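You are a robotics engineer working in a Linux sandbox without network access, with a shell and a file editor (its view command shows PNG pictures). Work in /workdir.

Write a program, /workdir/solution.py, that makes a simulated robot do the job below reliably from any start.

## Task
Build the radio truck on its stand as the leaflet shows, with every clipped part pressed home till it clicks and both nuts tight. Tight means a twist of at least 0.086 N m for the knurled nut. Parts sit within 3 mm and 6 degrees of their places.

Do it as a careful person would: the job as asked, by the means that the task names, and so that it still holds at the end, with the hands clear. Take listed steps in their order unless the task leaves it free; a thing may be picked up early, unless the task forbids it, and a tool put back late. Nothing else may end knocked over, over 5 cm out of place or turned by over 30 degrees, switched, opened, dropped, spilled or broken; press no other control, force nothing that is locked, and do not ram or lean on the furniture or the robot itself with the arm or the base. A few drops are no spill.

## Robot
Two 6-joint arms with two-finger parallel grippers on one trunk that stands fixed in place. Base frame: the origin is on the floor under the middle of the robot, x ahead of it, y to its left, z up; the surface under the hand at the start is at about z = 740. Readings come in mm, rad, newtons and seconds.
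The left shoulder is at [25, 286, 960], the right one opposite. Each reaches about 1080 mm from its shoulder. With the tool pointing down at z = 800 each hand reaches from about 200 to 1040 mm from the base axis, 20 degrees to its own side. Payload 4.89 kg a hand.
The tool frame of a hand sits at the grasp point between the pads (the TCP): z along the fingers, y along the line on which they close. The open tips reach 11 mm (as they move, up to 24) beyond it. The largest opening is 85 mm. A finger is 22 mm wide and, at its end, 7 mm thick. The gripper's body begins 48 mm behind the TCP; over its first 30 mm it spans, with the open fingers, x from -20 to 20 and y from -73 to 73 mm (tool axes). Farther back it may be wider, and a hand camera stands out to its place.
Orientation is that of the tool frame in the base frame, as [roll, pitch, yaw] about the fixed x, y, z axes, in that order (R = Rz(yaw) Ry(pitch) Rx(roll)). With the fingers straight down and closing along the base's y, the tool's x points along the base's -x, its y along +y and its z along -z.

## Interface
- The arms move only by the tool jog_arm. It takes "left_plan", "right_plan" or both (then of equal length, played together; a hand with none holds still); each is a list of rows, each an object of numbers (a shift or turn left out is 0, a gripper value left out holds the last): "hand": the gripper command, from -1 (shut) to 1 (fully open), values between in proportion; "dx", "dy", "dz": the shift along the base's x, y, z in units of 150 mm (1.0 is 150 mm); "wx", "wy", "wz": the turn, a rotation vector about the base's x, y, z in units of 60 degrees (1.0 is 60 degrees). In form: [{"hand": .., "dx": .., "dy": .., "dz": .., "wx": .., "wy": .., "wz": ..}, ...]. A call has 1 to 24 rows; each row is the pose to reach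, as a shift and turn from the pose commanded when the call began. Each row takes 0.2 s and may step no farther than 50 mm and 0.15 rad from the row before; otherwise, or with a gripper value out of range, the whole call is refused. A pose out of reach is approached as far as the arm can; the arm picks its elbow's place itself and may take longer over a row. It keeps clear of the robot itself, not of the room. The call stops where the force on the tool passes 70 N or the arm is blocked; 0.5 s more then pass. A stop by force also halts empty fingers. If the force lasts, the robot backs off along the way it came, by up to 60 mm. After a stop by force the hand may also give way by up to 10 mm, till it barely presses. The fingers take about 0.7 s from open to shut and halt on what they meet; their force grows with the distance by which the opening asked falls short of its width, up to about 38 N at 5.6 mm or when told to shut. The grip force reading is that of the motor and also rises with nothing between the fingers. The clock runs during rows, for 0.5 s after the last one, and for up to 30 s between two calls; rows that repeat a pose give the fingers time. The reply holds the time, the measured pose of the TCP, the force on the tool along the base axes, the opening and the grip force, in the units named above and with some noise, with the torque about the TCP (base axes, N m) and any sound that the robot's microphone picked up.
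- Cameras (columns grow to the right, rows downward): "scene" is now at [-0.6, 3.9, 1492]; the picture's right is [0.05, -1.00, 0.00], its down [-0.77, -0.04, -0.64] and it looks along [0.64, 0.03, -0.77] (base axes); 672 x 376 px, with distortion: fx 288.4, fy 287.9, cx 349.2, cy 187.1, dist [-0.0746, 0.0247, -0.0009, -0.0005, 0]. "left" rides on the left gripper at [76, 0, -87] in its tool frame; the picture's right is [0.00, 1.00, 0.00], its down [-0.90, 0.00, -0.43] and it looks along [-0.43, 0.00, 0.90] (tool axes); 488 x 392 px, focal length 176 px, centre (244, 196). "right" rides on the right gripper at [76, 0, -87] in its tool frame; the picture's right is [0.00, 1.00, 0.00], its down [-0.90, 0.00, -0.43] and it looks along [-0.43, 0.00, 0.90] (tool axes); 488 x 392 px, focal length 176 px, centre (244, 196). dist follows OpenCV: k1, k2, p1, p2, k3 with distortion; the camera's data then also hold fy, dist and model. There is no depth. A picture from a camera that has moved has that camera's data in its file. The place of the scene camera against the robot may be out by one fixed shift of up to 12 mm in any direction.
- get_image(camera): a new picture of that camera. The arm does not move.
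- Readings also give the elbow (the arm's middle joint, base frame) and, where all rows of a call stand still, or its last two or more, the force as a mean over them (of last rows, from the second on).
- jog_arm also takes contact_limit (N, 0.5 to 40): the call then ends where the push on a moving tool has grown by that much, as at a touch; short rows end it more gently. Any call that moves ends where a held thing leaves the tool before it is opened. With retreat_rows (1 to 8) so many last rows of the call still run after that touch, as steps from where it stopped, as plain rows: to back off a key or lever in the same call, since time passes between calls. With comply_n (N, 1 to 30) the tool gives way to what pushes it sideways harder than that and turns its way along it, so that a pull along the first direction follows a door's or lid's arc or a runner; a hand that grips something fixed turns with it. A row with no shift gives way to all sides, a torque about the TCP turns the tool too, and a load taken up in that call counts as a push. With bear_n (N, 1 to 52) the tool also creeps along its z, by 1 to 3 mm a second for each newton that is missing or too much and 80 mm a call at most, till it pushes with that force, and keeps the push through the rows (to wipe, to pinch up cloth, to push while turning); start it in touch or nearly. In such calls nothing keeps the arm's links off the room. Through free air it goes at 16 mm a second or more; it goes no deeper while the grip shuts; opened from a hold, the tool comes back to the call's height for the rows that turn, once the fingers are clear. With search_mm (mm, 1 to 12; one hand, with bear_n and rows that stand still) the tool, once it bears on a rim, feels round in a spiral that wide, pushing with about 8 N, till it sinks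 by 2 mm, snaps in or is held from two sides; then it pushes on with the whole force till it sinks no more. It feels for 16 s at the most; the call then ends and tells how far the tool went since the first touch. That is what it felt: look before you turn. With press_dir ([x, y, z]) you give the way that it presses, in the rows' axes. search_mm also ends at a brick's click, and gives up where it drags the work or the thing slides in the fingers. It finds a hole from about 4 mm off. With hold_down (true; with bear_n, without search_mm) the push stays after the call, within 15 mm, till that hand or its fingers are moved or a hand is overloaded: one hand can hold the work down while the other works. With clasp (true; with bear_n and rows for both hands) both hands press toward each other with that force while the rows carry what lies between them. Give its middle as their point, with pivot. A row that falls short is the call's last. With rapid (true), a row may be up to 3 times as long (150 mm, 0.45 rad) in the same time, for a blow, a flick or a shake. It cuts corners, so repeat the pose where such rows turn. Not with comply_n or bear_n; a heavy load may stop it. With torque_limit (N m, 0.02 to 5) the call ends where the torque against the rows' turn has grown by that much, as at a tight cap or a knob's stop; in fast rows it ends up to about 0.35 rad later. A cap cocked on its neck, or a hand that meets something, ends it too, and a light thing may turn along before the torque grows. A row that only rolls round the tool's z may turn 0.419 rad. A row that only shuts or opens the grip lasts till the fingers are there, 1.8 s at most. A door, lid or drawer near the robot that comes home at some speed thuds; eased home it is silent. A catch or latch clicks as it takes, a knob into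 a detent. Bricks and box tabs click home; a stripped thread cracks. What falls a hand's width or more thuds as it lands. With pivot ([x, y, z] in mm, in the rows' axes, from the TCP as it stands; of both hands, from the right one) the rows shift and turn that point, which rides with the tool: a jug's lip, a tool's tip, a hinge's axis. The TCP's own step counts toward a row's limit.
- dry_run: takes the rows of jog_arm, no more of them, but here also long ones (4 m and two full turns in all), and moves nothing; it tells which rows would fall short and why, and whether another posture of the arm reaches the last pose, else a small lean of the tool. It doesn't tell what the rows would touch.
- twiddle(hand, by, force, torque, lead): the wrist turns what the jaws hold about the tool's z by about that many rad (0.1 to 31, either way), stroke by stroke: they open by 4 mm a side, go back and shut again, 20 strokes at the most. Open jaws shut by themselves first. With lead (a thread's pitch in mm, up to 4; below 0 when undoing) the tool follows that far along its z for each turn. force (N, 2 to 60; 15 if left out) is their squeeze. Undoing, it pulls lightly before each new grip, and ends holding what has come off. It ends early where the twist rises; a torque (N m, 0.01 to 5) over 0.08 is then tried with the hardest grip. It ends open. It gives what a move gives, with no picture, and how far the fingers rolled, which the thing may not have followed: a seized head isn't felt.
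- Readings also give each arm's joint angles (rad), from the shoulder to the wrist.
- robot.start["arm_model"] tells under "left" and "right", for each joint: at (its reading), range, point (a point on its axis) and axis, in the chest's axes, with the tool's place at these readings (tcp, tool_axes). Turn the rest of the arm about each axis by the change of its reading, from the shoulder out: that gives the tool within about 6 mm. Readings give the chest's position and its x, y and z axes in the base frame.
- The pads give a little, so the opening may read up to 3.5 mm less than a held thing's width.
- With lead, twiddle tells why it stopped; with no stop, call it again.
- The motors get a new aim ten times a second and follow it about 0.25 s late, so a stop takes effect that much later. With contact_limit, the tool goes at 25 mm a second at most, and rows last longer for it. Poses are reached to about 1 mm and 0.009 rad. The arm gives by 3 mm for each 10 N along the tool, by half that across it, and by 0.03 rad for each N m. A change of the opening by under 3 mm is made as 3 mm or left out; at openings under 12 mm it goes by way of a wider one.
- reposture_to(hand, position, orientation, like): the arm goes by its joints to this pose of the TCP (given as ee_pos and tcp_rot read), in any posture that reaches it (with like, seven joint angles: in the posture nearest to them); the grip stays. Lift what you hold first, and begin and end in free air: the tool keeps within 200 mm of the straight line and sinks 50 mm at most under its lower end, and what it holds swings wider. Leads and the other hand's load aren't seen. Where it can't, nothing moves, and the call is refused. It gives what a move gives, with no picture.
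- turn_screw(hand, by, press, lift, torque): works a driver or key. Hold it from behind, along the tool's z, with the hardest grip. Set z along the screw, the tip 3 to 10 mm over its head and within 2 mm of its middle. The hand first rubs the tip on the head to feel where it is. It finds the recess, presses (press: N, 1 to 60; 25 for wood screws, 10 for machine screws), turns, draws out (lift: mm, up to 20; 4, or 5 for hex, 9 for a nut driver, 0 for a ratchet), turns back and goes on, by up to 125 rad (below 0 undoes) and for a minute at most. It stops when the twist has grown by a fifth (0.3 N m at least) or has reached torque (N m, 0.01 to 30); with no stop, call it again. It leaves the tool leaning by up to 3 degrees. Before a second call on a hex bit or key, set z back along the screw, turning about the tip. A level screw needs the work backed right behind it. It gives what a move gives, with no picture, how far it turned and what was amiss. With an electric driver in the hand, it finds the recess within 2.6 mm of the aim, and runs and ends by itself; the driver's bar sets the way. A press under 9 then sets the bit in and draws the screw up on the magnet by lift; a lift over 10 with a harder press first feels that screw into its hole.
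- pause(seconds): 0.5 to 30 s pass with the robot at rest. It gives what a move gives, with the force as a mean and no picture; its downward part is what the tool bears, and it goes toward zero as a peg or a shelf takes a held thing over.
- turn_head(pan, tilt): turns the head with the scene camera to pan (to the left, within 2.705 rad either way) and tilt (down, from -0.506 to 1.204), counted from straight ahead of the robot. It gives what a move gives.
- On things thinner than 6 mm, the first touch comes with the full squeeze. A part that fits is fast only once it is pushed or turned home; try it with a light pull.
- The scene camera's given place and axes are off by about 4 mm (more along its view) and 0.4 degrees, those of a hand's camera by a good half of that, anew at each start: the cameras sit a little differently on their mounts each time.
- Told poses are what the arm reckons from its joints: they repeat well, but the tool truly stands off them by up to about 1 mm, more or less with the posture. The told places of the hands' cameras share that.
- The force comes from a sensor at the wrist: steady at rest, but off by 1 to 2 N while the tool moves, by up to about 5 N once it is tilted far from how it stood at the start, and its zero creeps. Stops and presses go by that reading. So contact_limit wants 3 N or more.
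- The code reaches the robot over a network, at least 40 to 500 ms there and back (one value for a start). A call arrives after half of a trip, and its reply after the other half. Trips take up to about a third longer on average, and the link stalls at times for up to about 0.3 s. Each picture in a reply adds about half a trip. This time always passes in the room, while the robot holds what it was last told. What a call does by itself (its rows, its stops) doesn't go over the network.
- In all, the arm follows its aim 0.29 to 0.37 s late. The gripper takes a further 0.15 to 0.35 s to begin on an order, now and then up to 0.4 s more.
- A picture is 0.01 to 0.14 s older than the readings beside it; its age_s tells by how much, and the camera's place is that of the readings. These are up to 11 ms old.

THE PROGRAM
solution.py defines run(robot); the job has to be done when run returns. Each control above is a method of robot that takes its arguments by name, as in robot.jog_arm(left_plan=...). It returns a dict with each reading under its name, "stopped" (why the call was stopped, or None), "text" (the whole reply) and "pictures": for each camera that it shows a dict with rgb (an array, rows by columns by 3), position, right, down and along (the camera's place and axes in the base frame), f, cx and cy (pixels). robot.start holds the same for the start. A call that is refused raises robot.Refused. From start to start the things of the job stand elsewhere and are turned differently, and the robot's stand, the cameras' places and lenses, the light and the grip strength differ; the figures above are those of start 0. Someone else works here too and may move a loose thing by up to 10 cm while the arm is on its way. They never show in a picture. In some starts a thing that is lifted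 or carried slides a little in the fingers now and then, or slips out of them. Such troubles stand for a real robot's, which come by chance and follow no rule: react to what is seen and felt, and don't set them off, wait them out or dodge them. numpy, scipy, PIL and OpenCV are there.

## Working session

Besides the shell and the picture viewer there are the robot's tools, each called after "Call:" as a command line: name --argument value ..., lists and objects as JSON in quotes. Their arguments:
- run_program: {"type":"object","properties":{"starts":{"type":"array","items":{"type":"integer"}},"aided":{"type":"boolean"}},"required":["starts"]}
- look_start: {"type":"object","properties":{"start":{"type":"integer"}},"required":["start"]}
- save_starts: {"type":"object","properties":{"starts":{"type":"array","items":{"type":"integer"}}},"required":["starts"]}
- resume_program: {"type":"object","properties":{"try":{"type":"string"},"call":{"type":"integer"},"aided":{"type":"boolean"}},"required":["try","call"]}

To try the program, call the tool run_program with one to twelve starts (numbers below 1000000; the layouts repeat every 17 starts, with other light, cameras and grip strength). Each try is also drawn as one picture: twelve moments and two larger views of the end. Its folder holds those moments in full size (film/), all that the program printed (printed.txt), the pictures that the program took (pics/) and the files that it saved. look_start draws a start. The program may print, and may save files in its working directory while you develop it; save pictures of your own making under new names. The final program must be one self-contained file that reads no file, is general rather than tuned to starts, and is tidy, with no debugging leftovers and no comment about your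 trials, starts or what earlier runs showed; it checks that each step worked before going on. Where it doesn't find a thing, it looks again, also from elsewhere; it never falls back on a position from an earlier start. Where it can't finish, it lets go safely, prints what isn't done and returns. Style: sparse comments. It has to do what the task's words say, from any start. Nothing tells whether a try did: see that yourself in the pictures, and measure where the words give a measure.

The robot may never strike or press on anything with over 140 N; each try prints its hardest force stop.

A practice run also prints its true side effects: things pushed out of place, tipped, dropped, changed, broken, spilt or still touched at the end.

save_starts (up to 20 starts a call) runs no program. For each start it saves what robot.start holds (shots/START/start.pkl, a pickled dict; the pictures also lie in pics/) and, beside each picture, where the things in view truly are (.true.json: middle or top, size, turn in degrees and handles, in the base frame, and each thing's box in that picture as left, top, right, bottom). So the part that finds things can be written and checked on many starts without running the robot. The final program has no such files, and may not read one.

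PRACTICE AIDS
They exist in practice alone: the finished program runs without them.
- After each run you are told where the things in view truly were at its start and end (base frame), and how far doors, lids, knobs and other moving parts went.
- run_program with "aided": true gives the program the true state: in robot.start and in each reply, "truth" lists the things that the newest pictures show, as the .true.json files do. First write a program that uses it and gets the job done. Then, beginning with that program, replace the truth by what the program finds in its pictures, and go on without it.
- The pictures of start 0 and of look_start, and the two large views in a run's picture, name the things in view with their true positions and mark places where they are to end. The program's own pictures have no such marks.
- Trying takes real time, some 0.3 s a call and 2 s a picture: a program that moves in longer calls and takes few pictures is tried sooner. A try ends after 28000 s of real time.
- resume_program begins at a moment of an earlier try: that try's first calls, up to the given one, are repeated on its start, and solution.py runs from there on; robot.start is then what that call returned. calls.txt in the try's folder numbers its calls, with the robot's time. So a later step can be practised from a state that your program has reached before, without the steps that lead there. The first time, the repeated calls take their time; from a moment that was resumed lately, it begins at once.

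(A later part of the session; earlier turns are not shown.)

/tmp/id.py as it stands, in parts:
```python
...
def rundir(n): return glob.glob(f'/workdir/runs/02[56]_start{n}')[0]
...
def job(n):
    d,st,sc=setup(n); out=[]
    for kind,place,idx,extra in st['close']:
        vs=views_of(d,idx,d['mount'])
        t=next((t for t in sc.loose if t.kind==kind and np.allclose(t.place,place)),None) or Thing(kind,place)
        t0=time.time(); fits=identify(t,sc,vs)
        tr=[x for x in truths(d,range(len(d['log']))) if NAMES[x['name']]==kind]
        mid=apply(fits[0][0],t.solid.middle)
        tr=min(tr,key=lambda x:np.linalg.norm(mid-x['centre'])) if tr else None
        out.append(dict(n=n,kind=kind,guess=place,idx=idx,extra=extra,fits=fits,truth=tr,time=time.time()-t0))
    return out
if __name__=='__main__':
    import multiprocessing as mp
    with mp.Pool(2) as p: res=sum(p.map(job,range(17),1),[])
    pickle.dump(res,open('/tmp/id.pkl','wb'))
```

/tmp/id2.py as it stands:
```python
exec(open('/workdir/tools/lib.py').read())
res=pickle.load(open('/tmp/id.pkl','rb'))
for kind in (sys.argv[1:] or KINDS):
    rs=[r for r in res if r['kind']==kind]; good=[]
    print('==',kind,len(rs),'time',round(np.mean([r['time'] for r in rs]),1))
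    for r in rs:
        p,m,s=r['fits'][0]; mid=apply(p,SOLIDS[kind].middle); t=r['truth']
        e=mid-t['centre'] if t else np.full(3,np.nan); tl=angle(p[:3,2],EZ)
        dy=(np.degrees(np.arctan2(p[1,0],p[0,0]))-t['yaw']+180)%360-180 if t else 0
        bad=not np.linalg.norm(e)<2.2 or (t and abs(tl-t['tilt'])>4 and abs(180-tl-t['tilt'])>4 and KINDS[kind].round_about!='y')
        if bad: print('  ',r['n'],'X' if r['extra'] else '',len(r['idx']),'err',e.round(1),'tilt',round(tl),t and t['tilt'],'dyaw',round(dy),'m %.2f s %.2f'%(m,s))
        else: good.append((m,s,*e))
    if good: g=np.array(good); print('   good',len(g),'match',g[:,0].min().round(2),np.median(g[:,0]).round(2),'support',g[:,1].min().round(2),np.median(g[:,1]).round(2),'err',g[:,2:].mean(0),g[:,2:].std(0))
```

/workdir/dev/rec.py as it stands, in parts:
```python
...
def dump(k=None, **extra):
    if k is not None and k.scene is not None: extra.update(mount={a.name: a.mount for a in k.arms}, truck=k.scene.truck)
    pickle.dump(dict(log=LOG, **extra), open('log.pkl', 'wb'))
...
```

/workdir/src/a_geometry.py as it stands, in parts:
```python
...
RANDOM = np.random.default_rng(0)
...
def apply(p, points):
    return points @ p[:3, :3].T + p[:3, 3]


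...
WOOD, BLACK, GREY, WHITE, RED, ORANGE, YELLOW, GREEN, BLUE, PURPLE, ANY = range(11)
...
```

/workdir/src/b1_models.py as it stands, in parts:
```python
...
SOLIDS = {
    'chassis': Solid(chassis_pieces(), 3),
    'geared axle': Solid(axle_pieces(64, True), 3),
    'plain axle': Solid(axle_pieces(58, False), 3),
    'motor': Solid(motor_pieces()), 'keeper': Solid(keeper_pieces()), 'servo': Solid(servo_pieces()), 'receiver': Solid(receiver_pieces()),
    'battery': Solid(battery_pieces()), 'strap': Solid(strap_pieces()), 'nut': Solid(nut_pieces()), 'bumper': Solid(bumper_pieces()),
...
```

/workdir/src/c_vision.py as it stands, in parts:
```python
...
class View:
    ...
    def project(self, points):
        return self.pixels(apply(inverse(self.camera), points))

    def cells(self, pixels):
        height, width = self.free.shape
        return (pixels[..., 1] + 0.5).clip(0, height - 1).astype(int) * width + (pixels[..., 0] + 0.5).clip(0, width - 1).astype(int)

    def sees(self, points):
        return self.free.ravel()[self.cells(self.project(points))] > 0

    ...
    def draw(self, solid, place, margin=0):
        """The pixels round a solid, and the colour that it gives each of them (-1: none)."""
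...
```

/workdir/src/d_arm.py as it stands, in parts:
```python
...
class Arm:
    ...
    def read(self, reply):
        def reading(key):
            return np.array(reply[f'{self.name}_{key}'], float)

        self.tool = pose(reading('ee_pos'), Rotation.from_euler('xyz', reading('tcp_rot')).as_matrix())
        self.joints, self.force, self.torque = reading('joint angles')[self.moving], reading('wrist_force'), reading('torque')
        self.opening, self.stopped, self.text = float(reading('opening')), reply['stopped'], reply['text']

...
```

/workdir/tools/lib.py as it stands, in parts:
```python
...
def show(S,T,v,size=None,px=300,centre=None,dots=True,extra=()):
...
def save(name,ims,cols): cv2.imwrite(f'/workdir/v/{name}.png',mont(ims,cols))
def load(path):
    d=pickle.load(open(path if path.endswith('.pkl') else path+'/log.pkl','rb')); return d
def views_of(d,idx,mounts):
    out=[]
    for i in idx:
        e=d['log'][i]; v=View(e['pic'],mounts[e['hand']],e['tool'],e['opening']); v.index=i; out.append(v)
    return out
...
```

```bash
cd /workdir && grep -H '^\[[0-9]*\] [a-z ]* [012] \[' runs/02[56]_start*/notes.txt | cut -c1-120; sed -i "s/        vs=views_of(d,idx,d\['mount'\])/        if not idx: continue\n        vs=views_of(d,idx,d['mount'])/" /tmp/id.py; time python /tmp/id.py;  python /tmp/id2.py
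```

```text
runs/025_start2/notes.txt:[70] receiver 2 [545.7 464.6 754.1] [-17.8 -83.3 -80.2]
runs/025_start2/notes.txt:[74] servo 2 [499.9 456.5 747.6] [86.6  4.1 -7.3]
runs/025_start2/notes.txt:[78] keeper 2 [674.7 439.9 759.3] [ 14.9  -0.5 129.3]
runs/025_start2/notes.txt:[179] spoiler 2 [ 836.1 -331.8  777.6] [-175.1    2.5  170. ]
runs/025_start3/notes.txt:[173] nut 1 [ 924.3 -270.9  748.4] [ -9.5  14.5 -76.9]
runs/025_start4/notes.txt:[62] motor 1 [675.  617.2 753.8] [  9.1  -0.  -94.7]
runs/025_start5/notes.txt:[64] keeper 2 [749.7 561.  751.6] [ 0.8  1.4 83. ]
runs/025_start7/notes.txt:[70] battery 2 [497.6 463.3 757.4] [-3.5 14.4 72.1]
runs/025_start7/notes.txt:[74] motor 2 [633.9 437.7 766.3] [ -1.7   0.  -96.3]
runs/025_start9/notes.txt:[66] receiver 1 [699.5 515.8 749.4] [168.3  -4.8 -77.6]
runs/026_start10/notes.txt:[70] motor 2 [678. 569. 761.] [0. 0. 0.]
runs/026_start11/notes.txt:[68] servo 1 [654.9 469.5 746.8] [  93.1    1.9 -149.7]
runs/026_start11/notes.txt:[72] plain axle 2 [542.8 468.2 777.7] [  6.6   0.  140. ]
runs/026_start12/notes.txt:[157] plain axle 1 [921.7 -76.  777.3] [ 10.2   0.  -58.2]
runs/026_start13/notes.txt:[179] body 2 [ 924.4 -244.2  777.9] [   2.1   -5.9 -141.4]
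runs/026_start15/notes.txt:[68] battery 1 [599.  487.1 748.6] [ -0.2  -0.1 156.2]
runs/026_start16/notes.txt:[70] motor 2 [654.  517.3 754.6] [  8.2   0.  -70.1]
runs/026_start16/notes.txt:[74] keeper 2 [580.6 512.1 750.4] [ -1.9 -41.4 -87.1]
runs/026_start8/notes.txt:[66] geared axle 0 [533. 550. 770.] [0. 0. 0.]
== body 17 time 1.4
   good 17 match 0.38 0.57 support 0.52 0.61 err [ 0.17 -0.21 -0.01] [0.65 0.5  0.33]
== geared axle 17 time 1.1
   8  3 err [ 192.4 -250.2   13.7] tilt 0 144 dyaw 159 m 0.43 s 0.42
   good 16 match 0.64 0.69 support 0.49 0.55 err [-0.03 -0.22 -0.33] [0.18 0.52 0.49]
== plain axle 19 time 0.8
   8  3 err [ 188.8 -489.1   12.2] tilt 31 0 dyaw -7 m 0.02 s 0.25
   12  1 err [ 149.7 -281.2    1.8] tilt 23 0 dyaw -75 m -0.00 s 0.27
   good 17 match 0.49 0.7 support 0.5 0.56 err [ 0.05 -0.12 -0.22] [0.28 0.46 0.51]
== spoiler 17 time 0.9
   5  3 err [ 0.2 -2.3 -0. ] tilt 39 45 dyaw -2 m 0.85 s 0.59
   7  3 err [ 0.5 -4.8  1.2] tilt 39 60 dyaw 177 m 0.68 s 0.50
   good 15 match 0.81 0.85 support 0.52 0.61 err [0.27 0.04 0.75] [0.4  0.45 0.59]
== battery 17 time 0.5
   13  3 err [-0.6  1.9 -0.8] tilt 5 0 dyaw 1 m 0.54 s 0.53
   15  1 err [-0.3  2.4 -2.5] tilt 3 0 dyaw 0 m 0.84 s 0.77
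   good 15 match 0.68 0.74 support 0.51 0.62 err [0.08 0.15 0.03] [0.3  0.5  0.26]
== keeper 34 time 0.7
   5  2 err [-0.4 -0.4 -0.4] tilt 5 0 dyaw 179 m 0.92 s 0.56
   good 33 match 0.84 0.91 support 0.57 0.69 err [-0.1  -0.07 -0.56] [0.28 0.46 0.46]
== bumper 34 time 0.4
   good 34 match 0.62 0.83 support 0.66 0.81 err [ 0.1  -0.02 -0.17] [0.44 0.51 0.51]
== motor 18 time 0.7
   4  1 err [ 0.7 -1.9  1.4] tilt 2 3 dyaw 1 m 0.57 s 0.72
   10 X 2 err [ 0.3 -2.5  8.4] tilt 1 90 dyaw -161 m -0.57 s 0.23
   10  3 err [ 106.2 -669.2    1.8] tilt 39 90 dyaw 150 m -0.12 s 0.34
   good 15 match 0.44 0.57 support 0.51 0.64 err [-0.01  0.09 -0.15] [0.43 0.51 0.31]
== servo 17 time 0.7
   good 17 match 0.78 0.86 support 0.54 0.69 err [-0.17 -0.05 -0.11] [0.37 0.53 0.46]
== receiver 17 time 0.6
   7  3 err [ 0.3 -0.1  0.4] tilt 180 90 dyaw 0 m 0.89 s 0.71
   9  1 err [-0.7 -0.1  0.1] tilt 92 0 dyaw -179 m 0.92 s 0.50
   12  3 err [ 1.   0.  -0.5] tilt 176 0 dyaw -1 m 0.74 s 0.77
   good 14 match 0.5 0.62 support 0.52 0.77 err [-0.03 -0.3  -0.09] [0.25 0.43 0.48]
== strap 17 time 0.5
   good 17 match 0.48 0.61 support 0.63 0.73 err [-0.18 -0.26  0.09] [0.31 0.5  0.43]
== lamp bar 17 time 0.8
   0  3 err [nan nan nan] tilt 90 None dyaw 0 m 0.48 s 0.78
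   1  3 err [nan nan nan] tilt 156 None dyaw 0 m 0.47 s 0.79
   2  3 err [nan nan nan] tilt 180 None dyaw 0 m 0.53 s 0.75
   3  3 err [-0.5  0.6  0.1] tilt 90 0 dyaw 96 m 0.60 s 0.80
   4  3 err [ 0.  -0.1 -0.3] tilt 90 0 dyaw 62 m 0.49 s 0.73
   5  3 err [ 1.  -1.   0.1] tilt 9 0 dyaw 0 m 0.43 s 0.73
   6  3 err [-0.7 -0.1 -0.1] tilt 90 0 dyaw 116 m 0.44 s 0.83
   7  3 err [-23.  275.3  -3.8] tilt 2 0 dyaw -87 m 0.23 s 0.33
   8  3 err [nan nan nan] tilt 68 None dyaw 0 m 0.51 s 0.65
   9  3 err [nan nan nan] tilt 178 None dyaw 0 m 0.53 s 0.75
   11  3 err [nan nan nan] tilt 93 None dyaw 0 m 0.45 s 0.69
   13  3 err [ 0.2  0.6 -0.4] tilt 90 0 dyaw 20 m 0.53 s 0.72
   14  3 err [ 0.5 -0.4  1.2] tilt 19 0 dyaw 0 m 0.50 s 0.69
   15  3 err [nan nan nan] tilt 178 None dyaw 0 m 0.47 s 0.69
   16  3 err [ 0.1  0.3 -0.1] tilt 90 0 dyaw -52 m 0.45 s 0.85
   good 2 match 0.56 0.59 support 0.69 0.73 err [-0.36 -0.16 -0.93] [0.05 0.71 0.6 ]
== nut 34 time 0.4
   0  3 err [ 0.4 -0.5  1.6] tilt 101 0 dyaw -96 m 0.71 s 0.49
   1  3 err [-0.9  0.7  1.1] tilt 6 0 dyaw 44 m 0.66 s 0.67
   1  3 err [ 0.5 -0.   1.1] tilt 5 0 dyaw -168 m 0.75 s 0.81
   3  1 err [ 3.2  1.6 -1.1] tilt 9 0 dyaw -150 m 0.75 s 0.68
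   4  3 err [ 0.4 -0.2  1.2] tilt 5 0 dyaw 116 m 0.66 s 0.63
   5  3 err [ 1.3 -0.2  0.7] tilt 10 0 dyaw 54 m 0.63 s 0.55
   5  3 err [-0.  -0.7  2.8] tilt 68 0 dyaw 80 m 0.61 s 0.48
   8  3 err [ 0.6 -0.2  0.9] tilt 4 0 dyaw 148 m 0.62 s 0.68
   8  3 err [-0.7 -0.5  0.8] tilt 7 0 dyaw 175 m 0.59 s 0.67
   11  3 err [-0.3 -0.8  0.5] tilt 6 0 dyaw -122 m 0.58 s 0.60
   15  3 err [ 1.7 -1.1  2.9] tilt 18 0 dyaw -120 m 0.73 s 0.51
   good 23 match 0.22 0.6 support 0.48 0.63 err [-0.04 -0.02  0.35] [0.3  0.42 0.39]
== stopper 53 time 0.3
   0  3 err [-28.9 100.3  -1.6] tilt 5 0 dyaw 155 m 0.05 s 0.32
   0  3 err [ 0.2 -0.3 -0.2] tilt 17 0 dyaw -65 m 0.15 s 0.60
   1  3 err [-0.6 -0.2 -0.1] tilt 12 0 dyaw 122 m 0.33 s 0.62
   1  3 err [-43.3 -94.2  -0.3] tilt 88 0 dyaw -162 m 0.01 s 0.35
   2  3 err [-272.4   71.1    0.2] tilt 7 0 dyaw 136 m 0.11 s 0.46
   3  3 err [-73.9 159.7   0.2] tilt 90 0 dyaw -175 m -0.01 s 0.39
   3  3 err [-77.4 107.7  -3. ] tilt 83 0 dyaw 39 m 0.22 s 0.35
   4  3 err [ 68.2 110.1   8.5] tilt 91 0 dyaw 70 m 0.21 s 0.39
   5  3 err [-192.6  137.3   -1.5] tilt 87 0 dyaw 5 m -0.14 s 0.31
   7  3 err [0.1 0.  0.4] tilt 80 0 dyaw -134 m 0.30 s 0.50
   7  3 err [-107.9  167.9    0.8] tilt 82 0 dyaw -121 m 0.35 s 0.38
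   8  3 err [ 0.7 -0.4 -1.2] tilt 99 0 dyaw 1 m 0.33 s 0.51
   8  3 err [-165.1  172.6   -3. ] tilt 93 0 dyaw 33 m 0.05 s 0.30
   9  3 err [ 2.5 69.9 -5.2] tilt 90 0 dyaw 174 m 0.21 s 0.37
   9  3 err [-0.4 -0.6 -0.5] tilt 87 0 dyaw 88 m 0.12 s 0.53
   10  3 err [-0.4 -0.5  0. ] tilt 12 0 dyaw -138 m 0.21 s 0.62
   11  3 err [ 51.  151.7  14.1] tilt 0 0 dyaw 145 m 0.34 s 0.52
   12  3 err [-63.4 150.6  -2.3] tilt 89 0 dyaw -45 m 0.37 s 0.34
   12  3 err [-73.8 109.6  -2.7] tilt 89 0 dyaw 127 m 0.35 s 0.48
   13  3 err [ 0.5  0.1 -0.9] tilt 12 0 dyaw -167 m 0.14 s 0.62
   13  3 err [-49.5 -12.3  -4.8] tilt 88 0 dyaw -124 m 0.19 s 0.29
   14  3 err [ 17.9 159.8  11.1] tilt 83 87 dyaw -119 m 0.17 s 0.31
   14  3 err [ 0.5  0.6 -0. ] tilt 9 87 dyaw 158 m 0.39 s 0.52
   15  3 err [-66.8  22.7  -0.6] tilt 90 0 dyaw 19 m -0.08 s 0.40
   15 X 3 err [ 0.2  0.1 -0.3] tilt 7 0 dyaw 155 m 0.27 s 0.68
   15  3 err [-67.3 -30.7  -3.2] tilt 82 0 dyaw 60 m 0.17 s 0.34
   16  3 err [-122.4  146.2   -2.5] tilt 81 0 dyaw -24 m -0.20 s 0.49
   16  3 err [190.3 -28.4 -11.4] tilt 22 0 dyaw -164 m 0.21 s 0.40
   good 25 match 0.01 0.12 support 0.56 0.67 err [ 0.01 -0.15 -0.2 ] [0.37 0.5  0.35]
== aerial 17 time 0.1
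   0  3 err [nan nan nan] tilt 0 None dyaw 0 m -0.57 s 0.77
   1  3 err [nan nan nan] tilt 0 None dyaw 0 m -0.26 s 0.79
   2  3 err [nan nan nan] tilt 0 None dyaw 0 m -0.59 s 0.69
   3  3 err [nan nan nan] tilt 0 None dyaw 0 m -0.48 s 0.80
   4  3 err [nan nan nan] tilt 0 None dyaw 0 m -0.54 s 0.69
   5  3 err [nan nan nan] tilt 0 None dyaw 0 m -0.72 s 0.72
   6  3 err [nan nan nan] tilt 0 None dyaw 0 m -0.25 s 0.79
   7  3 err [nan nan nan] tilt 0 None dyaw 0 m -0.54 s 0.67
   8  3 err [nan nan nan] tilt 0 None dyaw 0 m -0.59 s 0.74
   9  3 err [nan nan nan] tilt 0 None dyaw 0 m -0.57 s 0.74
   11  3 err [nan nan nan] tilt 0 None dyaw 0 m -0.59 s 0.72
   13  3 err [nan nan nan] tilt 0 None dyaw 0 m -0.64 s 0.73
   15  3 err [nan nan nan] tilt 0 None dyaw 0 m -0.48 s 0.76
   16  3 err [nan nan nan] tilt 0 None dyaw 0 m -0.39 s 0.82
   good 3 match -0.52 -0.51 support 0.63 0.75 err [-0.07  0.05 -1.5 ] [0.41 0.5  0.32]
real	1m49.787s
user	3m26.927s
sys	0m4.435s
```

```bash
cd /workdir && cat > /tmp/v3.py <<'E'
exec(open('/tmp/id.py').read().split("if __name__")[0])
res=pickle.load(open('/tmp/id.pkl','rb'))
kind=sys.argv[1]; ns=[int(a) for a in sys.argv[2].split(',')]; size=float(sys.argv[3]); px=int(sys.argv[4]); cols=int(sys.argv[5]); dots=len(sys.argv)>6
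ims=[]
for n in ns:
    d=load(rundir(n))
    for r in res:
        if r['n']==n and r['kind']==kind:
            p,m,s=r['fits'][0]; vs=views_of(d,r['idx'],d['mount'])
            for j in range(3):
                im=show(SOLIDS[kind],p,vs[j],size,px,None,dots) if j<len(vs) else np.zeros((px,px,3),np.uint8)
                if j==0: cv2.putText(im,f"{n} up{(p[2,:3]).round(1)}".replace(' ',''),(2,12),0,.4,(0,0,255),1)
                if j==1: cv2.putText(im,f"{m:.2f} {s:.2f}",(2,12),0,.4,(0,0,255),1)
                ims.append(im)
save('a',ims,cols)
E
python /tmp/v3.py 'lamp bar' 0,1,2,3,4,5,6,8,9,10,11,12,13,14,15,16 70 230 6
```

```text
(no output)
```

View /workdir/v/a.png

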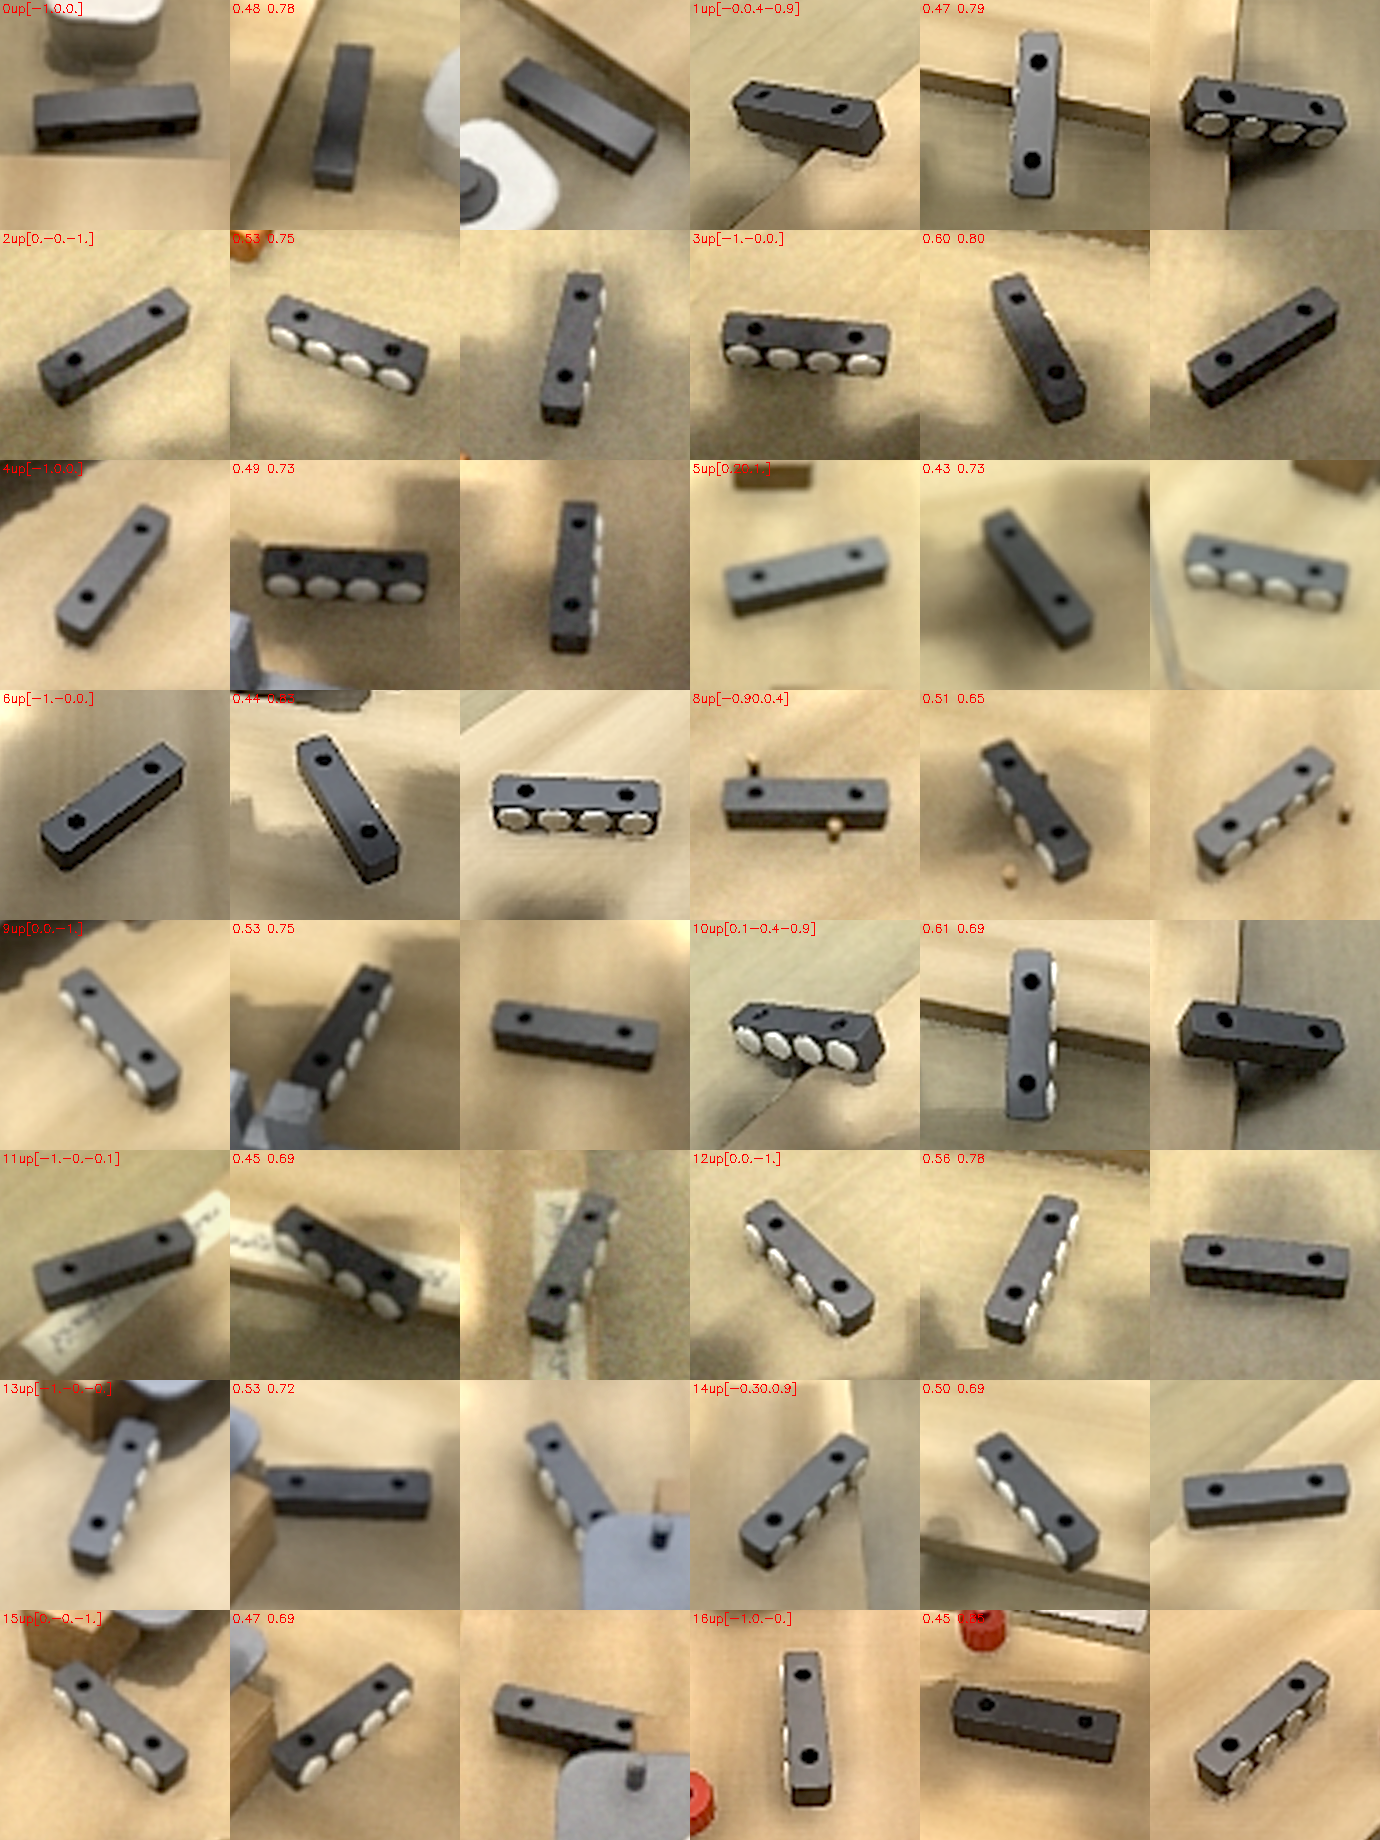

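```bash
cd /workdir && python /tmp/v3.py 'stopper' 0,2,3,7,8,9,11,12,14,16 40 130 12
```

```text
(no output)
```

View /workdir/v/a.png

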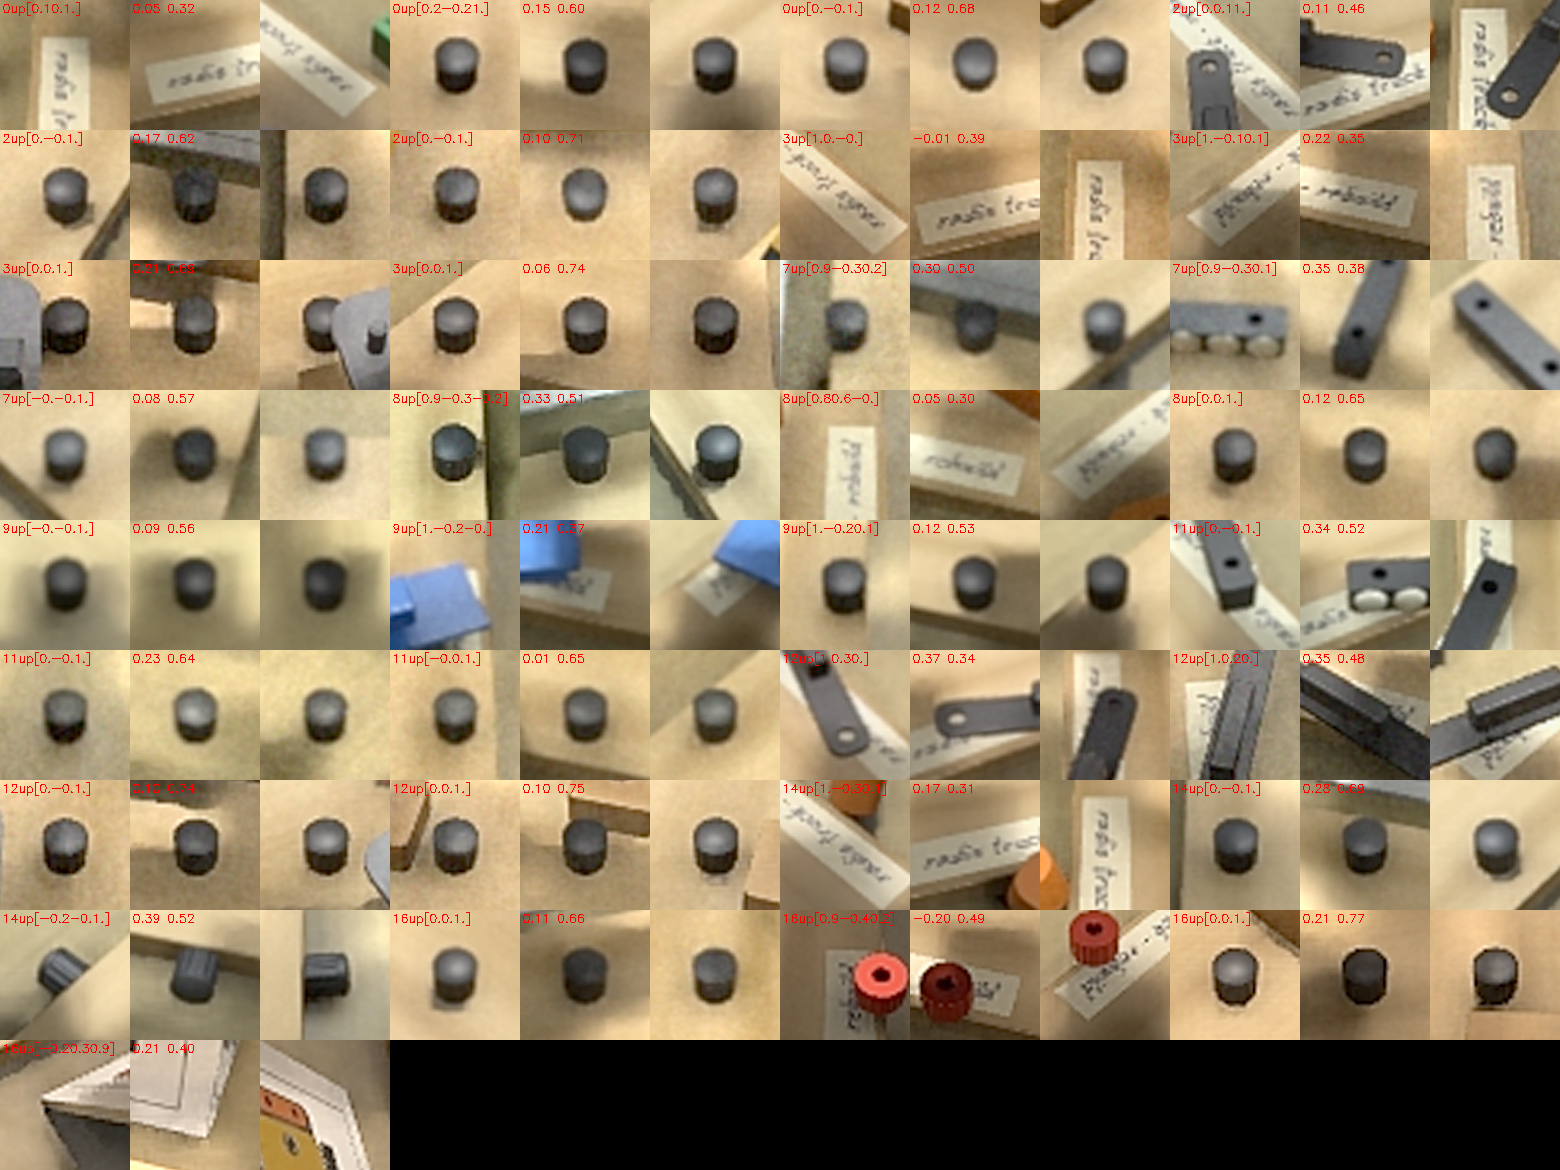

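```bash
cd /workdir && cat > /tmp/pal.py <<'E'
exec(open('/tmp/id.py').read().split("if __name__")[0])
res=pickle.load(open('/tmp/id.pkl','rb'))
def shades_of(v):
    logs=np.log(cv2.GaussianBlur(v.rgb.astype(np.float32),(0,0),0.7)+8)
    sh=np.dstack([logs[...,0]-logs[...,1],logs[...,1]-logs[...,2],logs.mean(2)])
    wooden=(abs(sh[...,0]-0.15)<0.2)&(abs(sh[...,1]-0.4)<0.25)&(sh[...,2]>3.6)&(v.free>0)
    sh-=np.median(sh[wooden],axis=0) if wooden.sum()>500 else (0.14,0.35,4.8)
    w=((abs(sh[...,0])<0.1)&(abs(sh[...,1])<0.13)&(v.free>0)).astype(np.float32)
    pair=cv2.resize(np.dstack([w*sh[...,2],w]),None,fx=1/8,fy=1/8,interpolation=cv2.INTER_AREA)
    pair=cv2.GaussianBlur(pair,(0,0),1.2)+0.05*cv2.GaussianBlur(pair,(0,0),5)
    local=cv2.resize(pair[...,0]/(pair[...,1]+1e-3),v.free.shape[::-1])
    return np.dstack([sh,sh[...,2]-local]).reshape(-1,4)
data=collections.defaultdict(list)
for n in range(17):
    d=load(rundir(n)); T=d['truck']
    for r in res:
        if r['n']!=n: continue
        p,m,s=r['fits'][0]; S=SOLIDS[r['kind']]; t=r['truth']
        if r['kind'] in('lamp bar','aerial'):
            if s<.6: continue
        elif not t or np.linalg.norm(apply(p,S.middle)-t['centre'])>3: continue
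        for v in views_of(d,r['idx'],d['mount']):
            sh=shades_of(v); cells,col=v.draw(S,p,12); fr=v.free.ravel()[cells]>0
            if not cells.size: continue
            for c in set(col.ravel())-{-1,ANY}:
                mk=(cv2.erode((col==c).astype(np.uint8),np.ones((3,3),np.uint8))>0)&fr
                if mk.sum()>8 and r['kind']!='aerial': x=sh[cells[mk]]; data[c,r['kind']].append(x[RANDOM.integers(len(x),size=60)])
            away=cv2.distanceTransform((col<0).astype(np.uint8),cv2.DIST_L2,3); mk=(away>2.5)&(away<10)&fr
            if mk.sum()>8: x=sh[cells[mk]]; data[WOOD,'ring'].append(x[RANDOM.integers(len(x),size=30)])
    for v in views_of(d,range(2,30),d['mount']):
        sh=shades_of(v); cells,col=v.draw(SOLIDS['chassis'],T)
        if cells.size:
            mk=(cv2.erode((col==GREY).astype(np.uint8),np.ones((3,3),np.uint8))>0)&(v.free.ravel()[cells]>0)
            if mk.sum()>50: x=sh[cells[mk]]; data[GREY,'chassis'].append(x[RANDOM.integers(len(x),size=30)])
        P=apply(T,np.c_[RANDOM.uniform(-25,25,20),RANDOM.uniform(-118,-110,20),np.full(20,-27)]); ok=v.sees(P)
        if ok.all(): data[WHITE,'label'].append(sh[v.cells(v.project(P))])
data={k:np.vstack(v) for k,v in data.items()}
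pickle.dump(data,open('/tmp/pal.pkl','wb'))
for k in sorted(data): x=data[k]; q=np.percentile(x,[16,50,84],axis=0); print(k[0],k[1].ljust(12),len(x),q[1],(q[2]-q[0])/2, np.corrcoef(x[:,[0,1,3]].T)[[0,0,1],[1,2,2]])
import matplotlib; 
E
python /tmp/pal.py 2>&1 | grep -v matplotlib | tail -32
```

```text
0 ring         27930 [ 0.01 -0.01 -0.21  0.  ] [0.03 0.04 0.45 0.15] [ 0.39 -0.25 -0.11]
1 body         3000 [-0.07 -0.16 -0.98 -0.61] [0.16 0.35 0.39 0.38] [ 0.89 -0.51 -0.42]
1 bumper       60 [ 0.79  0.1  -2.11 -1.63] [0.24 0.31 0.37 0.09] [ 0.79 -0.19  0.28]
1 geared axle  2880 [-0.13 -0.33 -1.25 -0.76] [0.05 0.07 0.41 0.33] [ 0.75 -0.35 -0.35]
1 lamp bar     2880 [-0.13 -0.33 -0.77 -0.48] [0.05 0.1  0.52 0.43] [ 0.87 -0.53 -0.51]
1 plain axle   3000 [-0.13 -0.32 -1.3  -0.78] [0.05 0.07 0.43 0.34] [ 0.75 -0.34 -0.37]
1 stopper      6120 [-0.11 -0.28 -1.15 -0.76] [0.08 0.15 0.55 0.48] [ 0.87 -0.66 -0.63]
1 strap        3060 [-0.14 -0.32 -1.06 -0.73] [0.04 0.06 0.56 0.35] [ 0.72 -0.34 -0.36]
2 chassis      13560 [-0.18 -0.38 -0.28 -0.1 ] [0.03 0.02 0.5  0.39] [0.9  0.05 0.05]
2 motor        2640 [-0.14 -0.32 -0.36  0.12] [0.06 0.09 0.41 0.38] [ 0.84 -0.49 -0.59]
3 battery      2820 [-0.17 -0.38  0.25  0.57] [0.02 0.03 0.43 0.26] [0.73 0.27 0.21]
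3 geared axle  2880 [-0.12 -0.23 -0.05  0.38] [0.03 0.04 0.48 0.45] [ 0.89 -0.71 -0.76]
3 label        6800 [-0.13 -0.22  0.5   0.36] [0.02 0.04 0.31 0.14] [ 0.91 -0.05  0.07]
3 lamp bar     480 [-0.08 -0.19 -0.1   0.08] [0.02 0.05 0.26 0.22] [ 0.85 -0.83 -0.85]
3 servo        1080 [-0.11 -0.29 -0.01  0.23] [0.04 0.06 0.47 0.41] [ 0.84 -0.62 -0.77]
4 motor        2640 [ 0.67 -0.2  -0.63 -0.21] [0.15 0.09 0.44 0.35] [ 0.3  -0.38 -0.74]
4 nut          5760 [ 0.91 -0.   -1.17 -0.89] [0.23 0.17 0.62 0.51] [ 0.01 -0.37 -0.29]
4 spoiler      2820 [ 0.72 -0.24 -0.45 -0.25] [0.25 0.09 0.38 0.37] [ 0.4  -0.76 -0.59]
5 bumper       6120 [ 0.4   0.37 -0.41 -0.11] [0.07 0.17 0.59 0.46] [ 0.77 -0.71 -0.64]
6 body         3000 [ 0.06  0.77 -0.2  -0.  ] [0.03 0.51 0.36 0.24] [ 0.71 -0.52 -0.34]
6 motor        2640 [ 0.09  0.48 -0.91 -0.5 ] [0.08 0.3  0.47 0.34] [ 0.78 -0.55 -0.43]
7 receiver     2880 [-0.61  0.17 -0.89 -0.53] [0.19 0.14 0.48 0.43] [-0.06 -0.3  -0.71]
8 battery      2820 [-0.52 -0.61 -0.7  -0.19] [0.17 0.12 0.34 0.4 ] [ 0.91 -0.4  -0.6 ]
8 keeper       5940 [-0.62 -0.84 -0.52 -0.14] [0.17 0.09 0.5  0.3 ] [0.92 0.44 0.49]
9 servo        2880 [ 0.15 -0.97 -0.61 -0.1 ] [0.07 0.2  0.5  0.34] [-0.58 -0.35 -0.36]
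Traceback (most recent call last):
  File "/tmp/pal.py", line 40, in <module>
```

```bash
cd /workdir && cat > /tmp/pal2.py <<'E'
import pickle,numpy as np
np.set_printoptions(precision=2,suppress=True)
data=pickle.load(open('/tmp/pal.pkl','rb'))
N='WOOD BLACK GREY WHITE RED ORANGE YELLOW GREEN BLUE PURPLE'.split()
for c in range(10):
    x=np.vstack([v[:3000] if len(v)<3000 else v[np.random.choice(len(v),3000)] for k,v in data.items() if k[0]==c and k not in((1,'body'),(1,'bumper'))])[:,[0,1,3]]
    w=np.ones(len(x)); nu=8
    for _ in range(30):
        m=w@x/w.sum(); C=((x-m).T*w)@(x-m)/len(x); q=((x-m)@np.linalg.inv(C)*(x-m)).sum(1); w=(nu+3)/(nu+q)
    C+=np.diag([.02,.03,.08])**2
    s=np.sqrt(np.diag(C)); R=C/np.outer(s,s); f=lambda v:'('+', '.join(f'{a:.2f}'.rstrip('0').rstrip('.') if abs(a)>.005 else '0' for a in v)+')'
    print(f"    {N[c]}: ({f(m)}, {f(s)}, {f(R[[0,0,1],[1,2,2]])}),")
E
python /tmp/pal2.py
```

```text
    WOOD: ((0.01, -0.01, 0), (0.04, 0.05, 0.18), (0.38, -0.14, -0.18)),
    BLACK: ((-0.12, -0.3, -0.71), (0.05, 0.09, 0.36), (0.73, -0.4, -0.41)),
    GREY: ((-0.15, -0.34, 0.02), (0.05, 0.08, 0.41), (0.75, 0.01, 0.01)),
    WHITE: ((-0.13, -0.27, 0.37), (0.04, 0.09, 0.32), (0.71, -0.38, -0.39)),
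    RED: ((0.75, -0.14, -0.39), (0.22, 0.15, 0.45), (0.45, -0.62, -0.72)),
    ORANGE: ((0.4, 0.4, -0.22), (0.07, 0.15, 0.39), (0.76, -0.72, -0.69)),
    YELLOW: ((0.07, 0.62, -0.21), (0.06, 0.39, 0.38), (0.46, -0.57, -0.12)),
    GREEN: ((-0.6, 0.18, -0.5), (0.18, 0.13, 0.4), (-0.01, -0.31, -0.71)),
    BLUE: ((-0.56, -0.71, -0.16), (0.16, 0.16, 0.33), (0.77, 0.01, -0.09)),
    PURPLE: ((0.15, -0.95, -0.14), (0.07, 0.17, 0.33), (-0.59, -0.31, -0.28)),
```

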